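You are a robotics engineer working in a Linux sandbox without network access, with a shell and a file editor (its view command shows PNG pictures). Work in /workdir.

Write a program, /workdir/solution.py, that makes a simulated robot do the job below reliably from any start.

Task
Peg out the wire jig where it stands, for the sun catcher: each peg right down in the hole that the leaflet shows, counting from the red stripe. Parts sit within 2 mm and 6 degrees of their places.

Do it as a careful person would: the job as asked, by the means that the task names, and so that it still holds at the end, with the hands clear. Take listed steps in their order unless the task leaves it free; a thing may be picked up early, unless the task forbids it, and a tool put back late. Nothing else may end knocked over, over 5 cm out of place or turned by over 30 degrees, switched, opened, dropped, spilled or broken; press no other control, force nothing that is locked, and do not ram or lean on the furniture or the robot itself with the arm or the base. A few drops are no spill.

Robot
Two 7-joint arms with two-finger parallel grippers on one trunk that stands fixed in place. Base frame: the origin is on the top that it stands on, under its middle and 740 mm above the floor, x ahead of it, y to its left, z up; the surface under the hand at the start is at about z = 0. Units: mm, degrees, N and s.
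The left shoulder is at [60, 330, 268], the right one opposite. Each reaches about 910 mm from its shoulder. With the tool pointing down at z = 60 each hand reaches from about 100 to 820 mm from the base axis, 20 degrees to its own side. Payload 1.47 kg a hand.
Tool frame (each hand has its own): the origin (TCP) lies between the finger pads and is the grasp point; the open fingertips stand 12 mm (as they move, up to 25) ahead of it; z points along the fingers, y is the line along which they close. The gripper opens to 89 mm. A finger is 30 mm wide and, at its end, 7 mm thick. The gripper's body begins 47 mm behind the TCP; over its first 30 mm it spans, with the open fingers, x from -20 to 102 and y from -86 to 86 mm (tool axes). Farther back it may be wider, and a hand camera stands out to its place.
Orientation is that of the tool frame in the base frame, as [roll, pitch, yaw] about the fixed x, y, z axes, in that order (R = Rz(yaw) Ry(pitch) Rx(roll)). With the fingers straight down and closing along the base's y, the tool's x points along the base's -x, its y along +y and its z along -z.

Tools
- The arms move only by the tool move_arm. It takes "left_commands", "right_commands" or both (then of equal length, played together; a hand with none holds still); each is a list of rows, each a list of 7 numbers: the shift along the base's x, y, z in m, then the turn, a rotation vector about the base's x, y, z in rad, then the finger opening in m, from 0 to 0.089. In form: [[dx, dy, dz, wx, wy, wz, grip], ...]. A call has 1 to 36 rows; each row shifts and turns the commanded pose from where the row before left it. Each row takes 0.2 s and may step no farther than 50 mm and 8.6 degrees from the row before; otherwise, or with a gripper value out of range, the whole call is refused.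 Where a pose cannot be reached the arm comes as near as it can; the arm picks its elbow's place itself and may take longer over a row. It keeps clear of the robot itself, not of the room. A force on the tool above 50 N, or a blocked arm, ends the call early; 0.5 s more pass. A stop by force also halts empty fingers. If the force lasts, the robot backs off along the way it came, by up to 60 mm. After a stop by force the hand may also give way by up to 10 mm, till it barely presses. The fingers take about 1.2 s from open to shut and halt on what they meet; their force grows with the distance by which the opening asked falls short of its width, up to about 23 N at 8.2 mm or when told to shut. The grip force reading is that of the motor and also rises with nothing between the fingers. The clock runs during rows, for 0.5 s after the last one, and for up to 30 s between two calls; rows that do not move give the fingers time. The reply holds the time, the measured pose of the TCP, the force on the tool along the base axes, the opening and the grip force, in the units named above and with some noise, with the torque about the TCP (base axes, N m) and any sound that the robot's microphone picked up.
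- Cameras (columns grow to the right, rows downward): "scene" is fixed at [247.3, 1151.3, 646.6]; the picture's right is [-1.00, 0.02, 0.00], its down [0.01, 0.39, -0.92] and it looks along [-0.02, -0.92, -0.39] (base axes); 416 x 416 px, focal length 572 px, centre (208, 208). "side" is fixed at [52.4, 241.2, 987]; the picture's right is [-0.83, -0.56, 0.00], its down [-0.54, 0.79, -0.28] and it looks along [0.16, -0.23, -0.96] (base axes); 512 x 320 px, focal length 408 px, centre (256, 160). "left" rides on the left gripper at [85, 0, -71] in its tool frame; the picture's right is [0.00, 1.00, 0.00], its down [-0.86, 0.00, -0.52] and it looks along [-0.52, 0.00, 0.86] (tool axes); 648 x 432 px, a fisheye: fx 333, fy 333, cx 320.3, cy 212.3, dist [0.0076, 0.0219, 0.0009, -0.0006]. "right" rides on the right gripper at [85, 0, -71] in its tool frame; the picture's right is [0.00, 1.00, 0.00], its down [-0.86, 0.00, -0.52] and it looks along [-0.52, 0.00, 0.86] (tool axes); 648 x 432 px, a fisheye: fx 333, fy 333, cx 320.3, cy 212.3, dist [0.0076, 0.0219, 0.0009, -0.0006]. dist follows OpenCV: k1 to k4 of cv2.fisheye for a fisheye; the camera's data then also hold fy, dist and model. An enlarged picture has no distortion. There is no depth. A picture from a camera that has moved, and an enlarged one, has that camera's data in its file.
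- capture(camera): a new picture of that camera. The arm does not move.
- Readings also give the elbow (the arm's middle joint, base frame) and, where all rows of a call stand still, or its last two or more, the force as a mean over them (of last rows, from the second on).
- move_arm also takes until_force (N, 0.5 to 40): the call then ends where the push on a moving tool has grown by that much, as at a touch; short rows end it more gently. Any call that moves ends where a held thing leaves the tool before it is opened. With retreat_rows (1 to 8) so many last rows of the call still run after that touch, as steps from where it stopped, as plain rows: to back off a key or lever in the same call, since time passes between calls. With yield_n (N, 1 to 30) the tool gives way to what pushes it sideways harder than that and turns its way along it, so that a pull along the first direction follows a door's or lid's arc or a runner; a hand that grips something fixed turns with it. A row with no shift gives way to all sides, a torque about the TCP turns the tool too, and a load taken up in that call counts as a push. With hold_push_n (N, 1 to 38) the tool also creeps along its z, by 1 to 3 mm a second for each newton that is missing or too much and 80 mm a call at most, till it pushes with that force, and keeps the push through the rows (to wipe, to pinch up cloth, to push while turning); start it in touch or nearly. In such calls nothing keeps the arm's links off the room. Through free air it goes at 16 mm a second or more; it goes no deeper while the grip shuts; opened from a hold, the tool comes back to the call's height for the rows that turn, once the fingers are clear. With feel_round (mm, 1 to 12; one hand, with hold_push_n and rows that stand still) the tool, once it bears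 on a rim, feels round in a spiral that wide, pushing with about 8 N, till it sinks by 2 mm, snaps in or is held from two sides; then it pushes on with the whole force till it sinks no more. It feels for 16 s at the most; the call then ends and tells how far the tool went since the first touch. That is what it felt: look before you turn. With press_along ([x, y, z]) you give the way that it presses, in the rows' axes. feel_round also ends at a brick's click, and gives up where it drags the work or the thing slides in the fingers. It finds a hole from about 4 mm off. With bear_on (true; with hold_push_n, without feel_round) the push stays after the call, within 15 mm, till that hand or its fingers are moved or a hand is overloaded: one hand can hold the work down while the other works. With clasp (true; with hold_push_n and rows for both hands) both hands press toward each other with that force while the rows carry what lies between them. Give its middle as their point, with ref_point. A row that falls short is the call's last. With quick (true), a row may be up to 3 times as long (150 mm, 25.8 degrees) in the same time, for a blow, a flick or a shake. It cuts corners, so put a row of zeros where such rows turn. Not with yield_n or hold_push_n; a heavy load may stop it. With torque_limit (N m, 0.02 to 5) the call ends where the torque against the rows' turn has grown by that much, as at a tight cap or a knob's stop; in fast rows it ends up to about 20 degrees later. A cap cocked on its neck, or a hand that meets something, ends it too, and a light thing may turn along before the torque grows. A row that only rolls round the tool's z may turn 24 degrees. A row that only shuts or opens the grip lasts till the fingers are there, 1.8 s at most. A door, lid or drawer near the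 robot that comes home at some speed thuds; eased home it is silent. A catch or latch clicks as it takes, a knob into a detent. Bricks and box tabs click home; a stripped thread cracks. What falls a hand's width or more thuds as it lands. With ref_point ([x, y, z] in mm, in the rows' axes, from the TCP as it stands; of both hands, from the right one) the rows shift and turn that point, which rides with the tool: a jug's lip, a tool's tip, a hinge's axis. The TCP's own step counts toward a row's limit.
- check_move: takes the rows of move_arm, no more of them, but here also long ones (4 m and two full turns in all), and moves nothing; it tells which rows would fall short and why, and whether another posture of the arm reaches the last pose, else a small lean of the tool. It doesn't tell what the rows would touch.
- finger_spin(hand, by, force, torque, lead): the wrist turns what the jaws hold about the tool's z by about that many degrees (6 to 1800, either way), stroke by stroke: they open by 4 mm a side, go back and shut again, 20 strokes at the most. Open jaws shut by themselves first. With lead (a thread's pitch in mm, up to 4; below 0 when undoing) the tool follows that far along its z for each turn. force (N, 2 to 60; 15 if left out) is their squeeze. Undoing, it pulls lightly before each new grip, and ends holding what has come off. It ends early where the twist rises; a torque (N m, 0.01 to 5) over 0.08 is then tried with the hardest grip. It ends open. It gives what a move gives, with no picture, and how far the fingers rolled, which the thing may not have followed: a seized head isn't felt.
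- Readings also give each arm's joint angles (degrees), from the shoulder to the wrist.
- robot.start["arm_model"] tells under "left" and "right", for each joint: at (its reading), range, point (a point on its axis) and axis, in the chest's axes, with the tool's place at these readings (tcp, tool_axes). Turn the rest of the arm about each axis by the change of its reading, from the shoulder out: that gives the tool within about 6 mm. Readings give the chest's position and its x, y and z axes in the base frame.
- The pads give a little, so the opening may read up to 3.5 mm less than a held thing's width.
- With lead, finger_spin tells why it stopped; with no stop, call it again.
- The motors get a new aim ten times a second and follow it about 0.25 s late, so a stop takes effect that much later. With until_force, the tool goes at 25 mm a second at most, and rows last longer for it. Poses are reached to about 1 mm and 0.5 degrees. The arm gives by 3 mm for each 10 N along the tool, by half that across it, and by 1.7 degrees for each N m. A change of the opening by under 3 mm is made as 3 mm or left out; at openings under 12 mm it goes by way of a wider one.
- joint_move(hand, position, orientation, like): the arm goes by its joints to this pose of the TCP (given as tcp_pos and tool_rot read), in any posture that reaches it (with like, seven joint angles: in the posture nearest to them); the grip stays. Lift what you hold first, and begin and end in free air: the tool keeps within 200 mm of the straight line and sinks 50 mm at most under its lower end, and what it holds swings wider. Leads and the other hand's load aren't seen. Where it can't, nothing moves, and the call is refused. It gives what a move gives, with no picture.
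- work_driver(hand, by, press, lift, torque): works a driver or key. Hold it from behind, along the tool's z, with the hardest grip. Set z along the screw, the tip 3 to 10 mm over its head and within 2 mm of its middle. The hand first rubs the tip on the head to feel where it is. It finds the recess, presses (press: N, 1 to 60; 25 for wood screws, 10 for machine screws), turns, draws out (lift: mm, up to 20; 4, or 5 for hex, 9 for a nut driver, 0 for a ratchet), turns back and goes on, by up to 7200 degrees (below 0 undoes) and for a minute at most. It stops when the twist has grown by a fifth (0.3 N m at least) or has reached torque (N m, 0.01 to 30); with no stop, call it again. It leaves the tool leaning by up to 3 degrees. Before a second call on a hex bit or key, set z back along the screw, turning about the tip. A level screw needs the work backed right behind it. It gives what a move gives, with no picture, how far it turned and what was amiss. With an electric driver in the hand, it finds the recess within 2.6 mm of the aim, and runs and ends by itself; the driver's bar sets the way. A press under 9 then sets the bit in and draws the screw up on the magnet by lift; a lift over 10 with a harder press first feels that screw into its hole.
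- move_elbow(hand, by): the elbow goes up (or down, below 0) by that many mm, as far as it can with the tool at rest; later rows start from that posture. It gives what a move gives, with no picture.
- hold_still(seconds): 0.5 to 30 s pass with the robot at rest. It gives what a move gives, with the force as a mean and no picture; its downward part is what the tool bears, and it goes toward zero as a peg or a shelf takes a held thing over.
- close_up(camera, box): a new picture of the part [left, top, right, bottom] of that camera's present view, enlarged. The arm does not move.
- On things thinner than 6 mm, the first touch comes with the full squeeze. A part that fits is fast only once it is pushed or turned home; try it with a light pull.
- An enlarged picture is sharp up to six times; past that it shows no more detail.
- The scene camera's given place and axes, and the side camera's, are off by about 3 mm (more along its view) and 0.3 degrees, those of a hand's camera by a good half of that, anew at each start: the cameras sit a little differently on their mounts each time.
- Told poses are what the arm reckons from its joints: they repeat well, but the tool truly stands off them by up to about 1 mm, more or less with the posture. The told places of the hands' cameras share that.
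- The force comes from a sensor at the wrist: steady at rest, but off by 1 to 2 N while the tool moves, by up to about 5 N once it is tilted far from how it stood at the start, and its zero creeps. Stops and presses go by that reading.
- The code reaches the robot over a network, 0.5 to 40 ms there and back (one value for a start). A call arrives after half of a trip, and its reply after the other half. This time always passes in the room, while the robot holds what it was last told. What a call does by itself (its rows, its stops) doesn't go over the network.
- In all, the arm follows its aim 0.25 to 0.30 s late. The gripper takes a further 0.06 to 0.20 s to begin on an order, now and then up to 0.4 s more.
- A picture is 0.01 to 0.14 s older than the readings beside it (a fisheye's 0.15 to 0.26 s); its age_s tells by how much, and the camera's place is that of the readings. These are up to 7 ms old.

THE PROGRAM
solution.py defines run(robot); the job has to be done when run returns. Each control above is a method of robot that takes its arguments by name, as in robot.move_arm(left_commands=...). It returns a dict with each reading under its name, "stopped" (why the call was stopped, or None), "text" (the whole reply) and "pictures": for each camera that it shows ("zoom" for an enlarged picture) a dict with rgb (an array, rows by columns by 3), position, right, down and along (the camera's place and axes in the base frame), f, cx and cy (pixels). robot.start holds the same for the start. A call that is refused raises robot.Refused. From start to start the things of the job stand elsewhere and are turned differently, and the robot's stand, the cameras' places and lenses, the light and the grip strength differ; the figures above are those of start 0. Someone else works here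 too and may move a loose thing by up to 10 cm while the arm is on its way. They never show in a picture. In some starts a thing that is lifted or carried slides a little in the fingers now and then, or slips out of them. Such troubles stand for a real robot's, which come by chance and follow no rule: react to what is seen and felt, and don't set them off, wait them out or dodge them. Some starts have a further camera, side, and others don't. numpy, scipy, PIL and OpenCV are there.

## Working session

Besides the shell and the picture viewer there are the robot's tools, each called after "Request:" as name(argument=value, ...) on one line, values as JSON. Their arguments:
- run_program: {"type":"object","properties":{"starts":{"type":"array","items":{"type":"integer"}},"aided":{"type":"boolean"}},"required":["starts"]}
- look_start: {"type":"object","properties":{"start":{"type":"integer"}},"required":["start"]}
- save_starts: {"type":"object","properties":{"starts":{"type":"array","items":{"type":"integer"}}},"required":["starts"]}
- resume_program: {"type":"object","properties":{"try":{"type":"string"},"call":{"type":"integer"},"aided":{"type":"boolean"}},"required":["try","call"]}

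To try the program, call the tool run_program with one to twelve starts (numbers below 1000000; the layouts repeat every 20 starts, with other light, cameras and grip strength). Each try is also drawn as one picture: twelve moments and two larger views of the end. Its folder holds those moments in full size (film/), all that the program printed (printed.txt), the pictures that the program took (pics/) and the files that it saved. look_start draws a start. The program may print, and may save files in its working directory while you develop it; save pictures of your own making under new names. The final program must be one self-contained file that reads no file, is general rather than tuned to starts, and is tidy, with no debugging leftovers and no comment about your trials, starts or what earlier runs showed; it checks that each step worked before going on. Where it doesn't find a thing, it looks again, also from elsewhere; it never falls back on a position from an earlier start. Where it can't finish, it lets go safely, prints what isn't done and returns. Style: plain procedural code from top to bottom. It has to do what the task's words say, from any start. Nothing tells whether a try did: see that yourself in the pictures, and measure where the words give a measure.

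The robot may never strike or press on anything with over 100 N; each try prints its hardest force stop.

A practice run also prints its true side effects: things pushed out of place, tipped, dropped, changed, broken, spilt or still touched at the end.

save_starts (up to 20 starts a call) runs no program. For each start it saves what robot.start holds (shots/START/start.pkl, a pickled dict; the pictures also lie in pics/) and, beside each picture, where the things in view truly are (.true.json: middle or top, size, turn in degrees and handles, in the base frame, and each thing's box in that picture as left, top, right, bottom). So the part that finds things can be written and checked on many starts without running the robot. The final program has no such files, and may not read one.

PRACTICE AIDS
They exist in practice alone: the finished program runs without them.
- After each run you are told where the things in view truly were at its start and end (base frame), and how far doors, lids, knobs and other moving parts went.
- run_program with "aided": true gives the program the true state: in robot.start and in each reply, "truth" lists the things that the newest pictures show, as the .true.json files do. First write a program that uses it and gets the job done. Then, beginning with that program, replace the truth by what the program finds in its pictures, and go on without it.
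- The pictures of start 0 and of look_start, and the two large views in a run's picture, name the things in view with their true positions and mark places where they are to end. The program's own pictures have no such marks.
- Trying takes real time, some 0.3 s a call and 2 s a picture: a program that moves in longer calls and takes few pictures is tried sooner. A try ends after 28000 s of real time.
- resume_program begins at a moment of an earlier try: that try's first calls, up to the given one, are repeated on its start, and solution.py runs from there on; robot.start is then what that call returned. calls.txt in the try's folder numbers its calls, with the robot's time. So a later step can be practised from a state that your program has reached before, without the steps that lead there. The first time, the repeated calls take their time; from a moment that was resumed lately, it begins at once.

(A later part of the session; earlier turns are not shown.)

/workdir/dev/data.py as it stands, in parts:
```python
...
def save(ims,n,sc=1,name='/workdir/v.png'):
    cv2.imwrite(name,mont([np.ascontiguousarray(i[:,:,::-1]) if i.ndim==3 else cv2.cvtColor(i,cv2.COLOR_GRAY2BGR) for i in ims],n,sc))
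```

Request:
run_program(starts=[114,41], aided=true)

```text
start 114: the program ran to its end; ended at 491 s after 390 calls; force stops 0; side effects: none; picture: runs/027_start114/film.png
truly, at the start (base frame, mm): large blue peg middle [436.0, 227.0, 17.0], turned 117.0 degrees; large blue peg middle [308.0, -60.0, 30.0], turned -90.0 degrees; medium red peg middle [289.0, 309.0, 17.0], turned -163.0 degrees; medium red peg middle [444.0, -53.0, 17.0], turned -17.0 degrees; small gold peg middle [238.0, 285.0, 28.0], turned -116.0 degrees; small gold peg middle [392.0, 192.0, 28.0], turned 89.0 degrees; small gold peg middle [243.0, -80.0, 30.0], turned 167.0 degrees; small gold peg middle [331.0, -22.0, 28.0], turned -142.0 degrees; jig leaflet middle [578.0, 54.0, 133.0], turned -86.0 degrees; wire jig middle [330.0, 85.0, 19.0], turned -90.0 degrees; green project board middle [330.0, 85.0, 13.0], turned -90.0 degrees; orange thread cone middle [690.0, 463.0, 38.0], turned 90.0 degrees; beeswax cake middle [585.0, 610.0, 7.0], turned 90.0 degrees; blue thread cone middle [707.0, 405.0, 38.0], turned 90.0 degrees
truly, at the end (base frame, mm): large blue peg middle [349.0, 85.0, 32.0], turned 103.0 degrees; large blue peg middle [311.0, 85.0, 32.0], turned -75.0 degrees; medium red peg middle [330.0, 123.0, 32.0], turned 108.0 degrees; medium red peg middle [330.0, 47.0, 32.0], turned 74.0 degrees; small gold peg middle [387.0, 85.0, 32.0], turned 168.0 degrees; small gold peg middle [292.0, 123.0, 32.0], turned 149.0 degrees; small gold peg middle [292.0, 47.0, 32.0], turned 123.0 degrees; small gold peg middle [273.0, 85.0, 32.0], turned -127.0 degrees; steel bench block middle [580.0, -460.0, 10.0], turned 98.0 degrees; silver wire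 reel middle [680.0, -380.0, 15.0], turned 90.0 degrees; copper wire reel middle [690.0, -465.0, 15.0], turned 90.0 degrees; brass wire reel middle [695.0, -295.0, 15.0], turned 90.0 degrees; orange thread cone middle [690.0, 463.0, 38.0], turned 90.0 degrees; green thread cone middle [705.0, 520.0, 38.0], turned 90.0 degrees; blue thread cone middle [707.0, 405.0, 38.0], turned 90.0 degrees
Done: every peg stands in its hole.

start 41: the program ran to its end; ended at 554 s after 474 calls; force stops 0; side effects: none; picture: runs/027_start41/film.png
truly, at the start (base frame, mm): large blue peg middle [296.0, 135.0, 28.0], turned -105.0 degrees; large blue peg middle [179.0, -175.0, 28.0], turned 37.0 degrees; medium red peg middle [194.0, 118.0, 28.0], turned -25.0 degrees; medium red peg middle [340.0, -182.0, 17.0], turned 74.0 degrees; small gold peg middle [151.0, 135.0, 28.0], turned 41.0 degrees; small gold peg middle [253.0, 80.0, 30.0], turned -90.0 degrees; small gold peg middle [116.0, -152.0, 17.0], turned -176.0 degrees; small gold peg middle [267.0, -168.0, 28.0], turned -177.0 degrees; jig leaflet middle [468.0, -13.0, 133.0], turned -89.0 degrees; orange thread cone middle [590.0, 313.0, 38.0], turned 90.0 degrees; beeswax cake middle [485.0, 460.0, 7.0], turned 90.0 degrees; green thread cone middle [605.0, 370.0, 38.0], turned 90.0 degrees; wire jig middle [230.0, -65.0, 19.0], turned -90.0 degrees; blue thread cone middle [607.0, 255.0, 38.0], turned 90.0 degrees; green project board middle [230.0, -65.0, 13.0], turned -90.0 degrees; ribbon reel middle [580.0, 455.0, 11.0], turned 90.0 degrees
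truly, at the end (base frame, mm): large blue peg middle [249.0, -66.0, 32.0], turned 135.0 degrees; large blue peg middle [211.0, -65.0, 32.0], turned 51.0 degrees; medium red peg middle [230.0, -27.0, 32.0], turned 25.0 degrees; medium red peg middle [230.0, -103.0, 32.0], turned 119.0 degrees; small gold peg middle [287.0, -65.0, 32.0], turned 12.0 degrees; small gold peg middle [192.0, -27.0, 32.0], turned -75.0 degrees; small gold peg middle [173.0, -65.0, 32.0], turned -161.0 degrees; small gold peg middle [192.0, -103.0, 32.0], turned 135.0 degrees; brass wire reel middle [595.0, -445.0, 15.0], turned 90.0 degrees; silver wire reel middle [580.0, -530.0, 15.0], turned 90.0 degrees; steel bench block middle [480.0, -610.0, 10.0], turned 98.0 degrees; orange thread cone middle [590.0, 313.0, 38.0], turned 90.0 degrees; copper wire reel middle [590.0, -615.0, 15.0], turned 90.0 degrees; blue thread cone middle [607.0, 255.0, 38.0], turned 90.0 degrees; jig leaflet middle [468.0, -13.0, 133.0], turned -89.0 degrees
Taking stock: the left hand did not get to [ 178. -176.  110.] (stopped in row 3 (left hand): the held thing left the tool; the commanded pose is now the measured one).
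Taking stock: the left hand did not get to [194. 118. 110.] (stopped in row 2 (left hand): the held thing left the tool; the commanded pose is now the measured one).
Done: every peg stands in its hole.
```

```bash
cd /workdir && md5sum solution.py dev/clean_v3.py && python - <<'EOF'
import glob
from PIL import Image
z=sorted(glob.glob('/workdir/runs/026_start999999/pics/*_zoom.png'))
ims=[Image.open(p).convert('RGB').resize((520,520)) for p in (z[0],z[-1])]
o=Image.new('RGB',(1040,520));o.paste(ims[0],(0,0));o.paste(ims[1],(520,0));o.save('/workdir/v.png')
EOF
cat runs/025_start*/printed.txt runs/026_start*/printed.txt | sort | uniq -c
```

```text
9d0477569eb3284a1712881344eaa190  solution.py
9d0477569eb3284a1712881344eaa190  dev/clean_v3.py
     20 Done: every peg stands in its hole.
```

View /workdir/v.png

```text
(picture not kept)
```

```bash
cd /workdir && md5sum solution.py dev/clean_v3.py && python -m py_compile solution.py && echo compiles; grep -c "truth\|pickle\|open(" solution.py; grep -L "left the tool\|Taking stock" runs/022_start*/printed.txt runs/024_start*/printed.txt | wc -l; grep -l "left the tool" runs/022_start*/printed.txt runs/024_start*/printed.txt
```

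```text
9d0477569eb3284a1712881344eaa190  solution.py
9d0477569eb3284a1712881344eaa190  dev/clean_v3.py
compiles
0
15
runs/022_start103/printed.txt
runs/022_start107/printed.txt
runs/024_start114/printed.txt
```

```bash
cd /workdir && md5sum solution.py && python3 -c "import ast;ast.parse(open('solution.py').read());print('parses')" && grep -nE "truth|pickle|open\(" solution.py; wc -l solution.py
```

```text
9d0477569eb3284a1712881344eaa190  solution.py
parses
1497 solution.py
```

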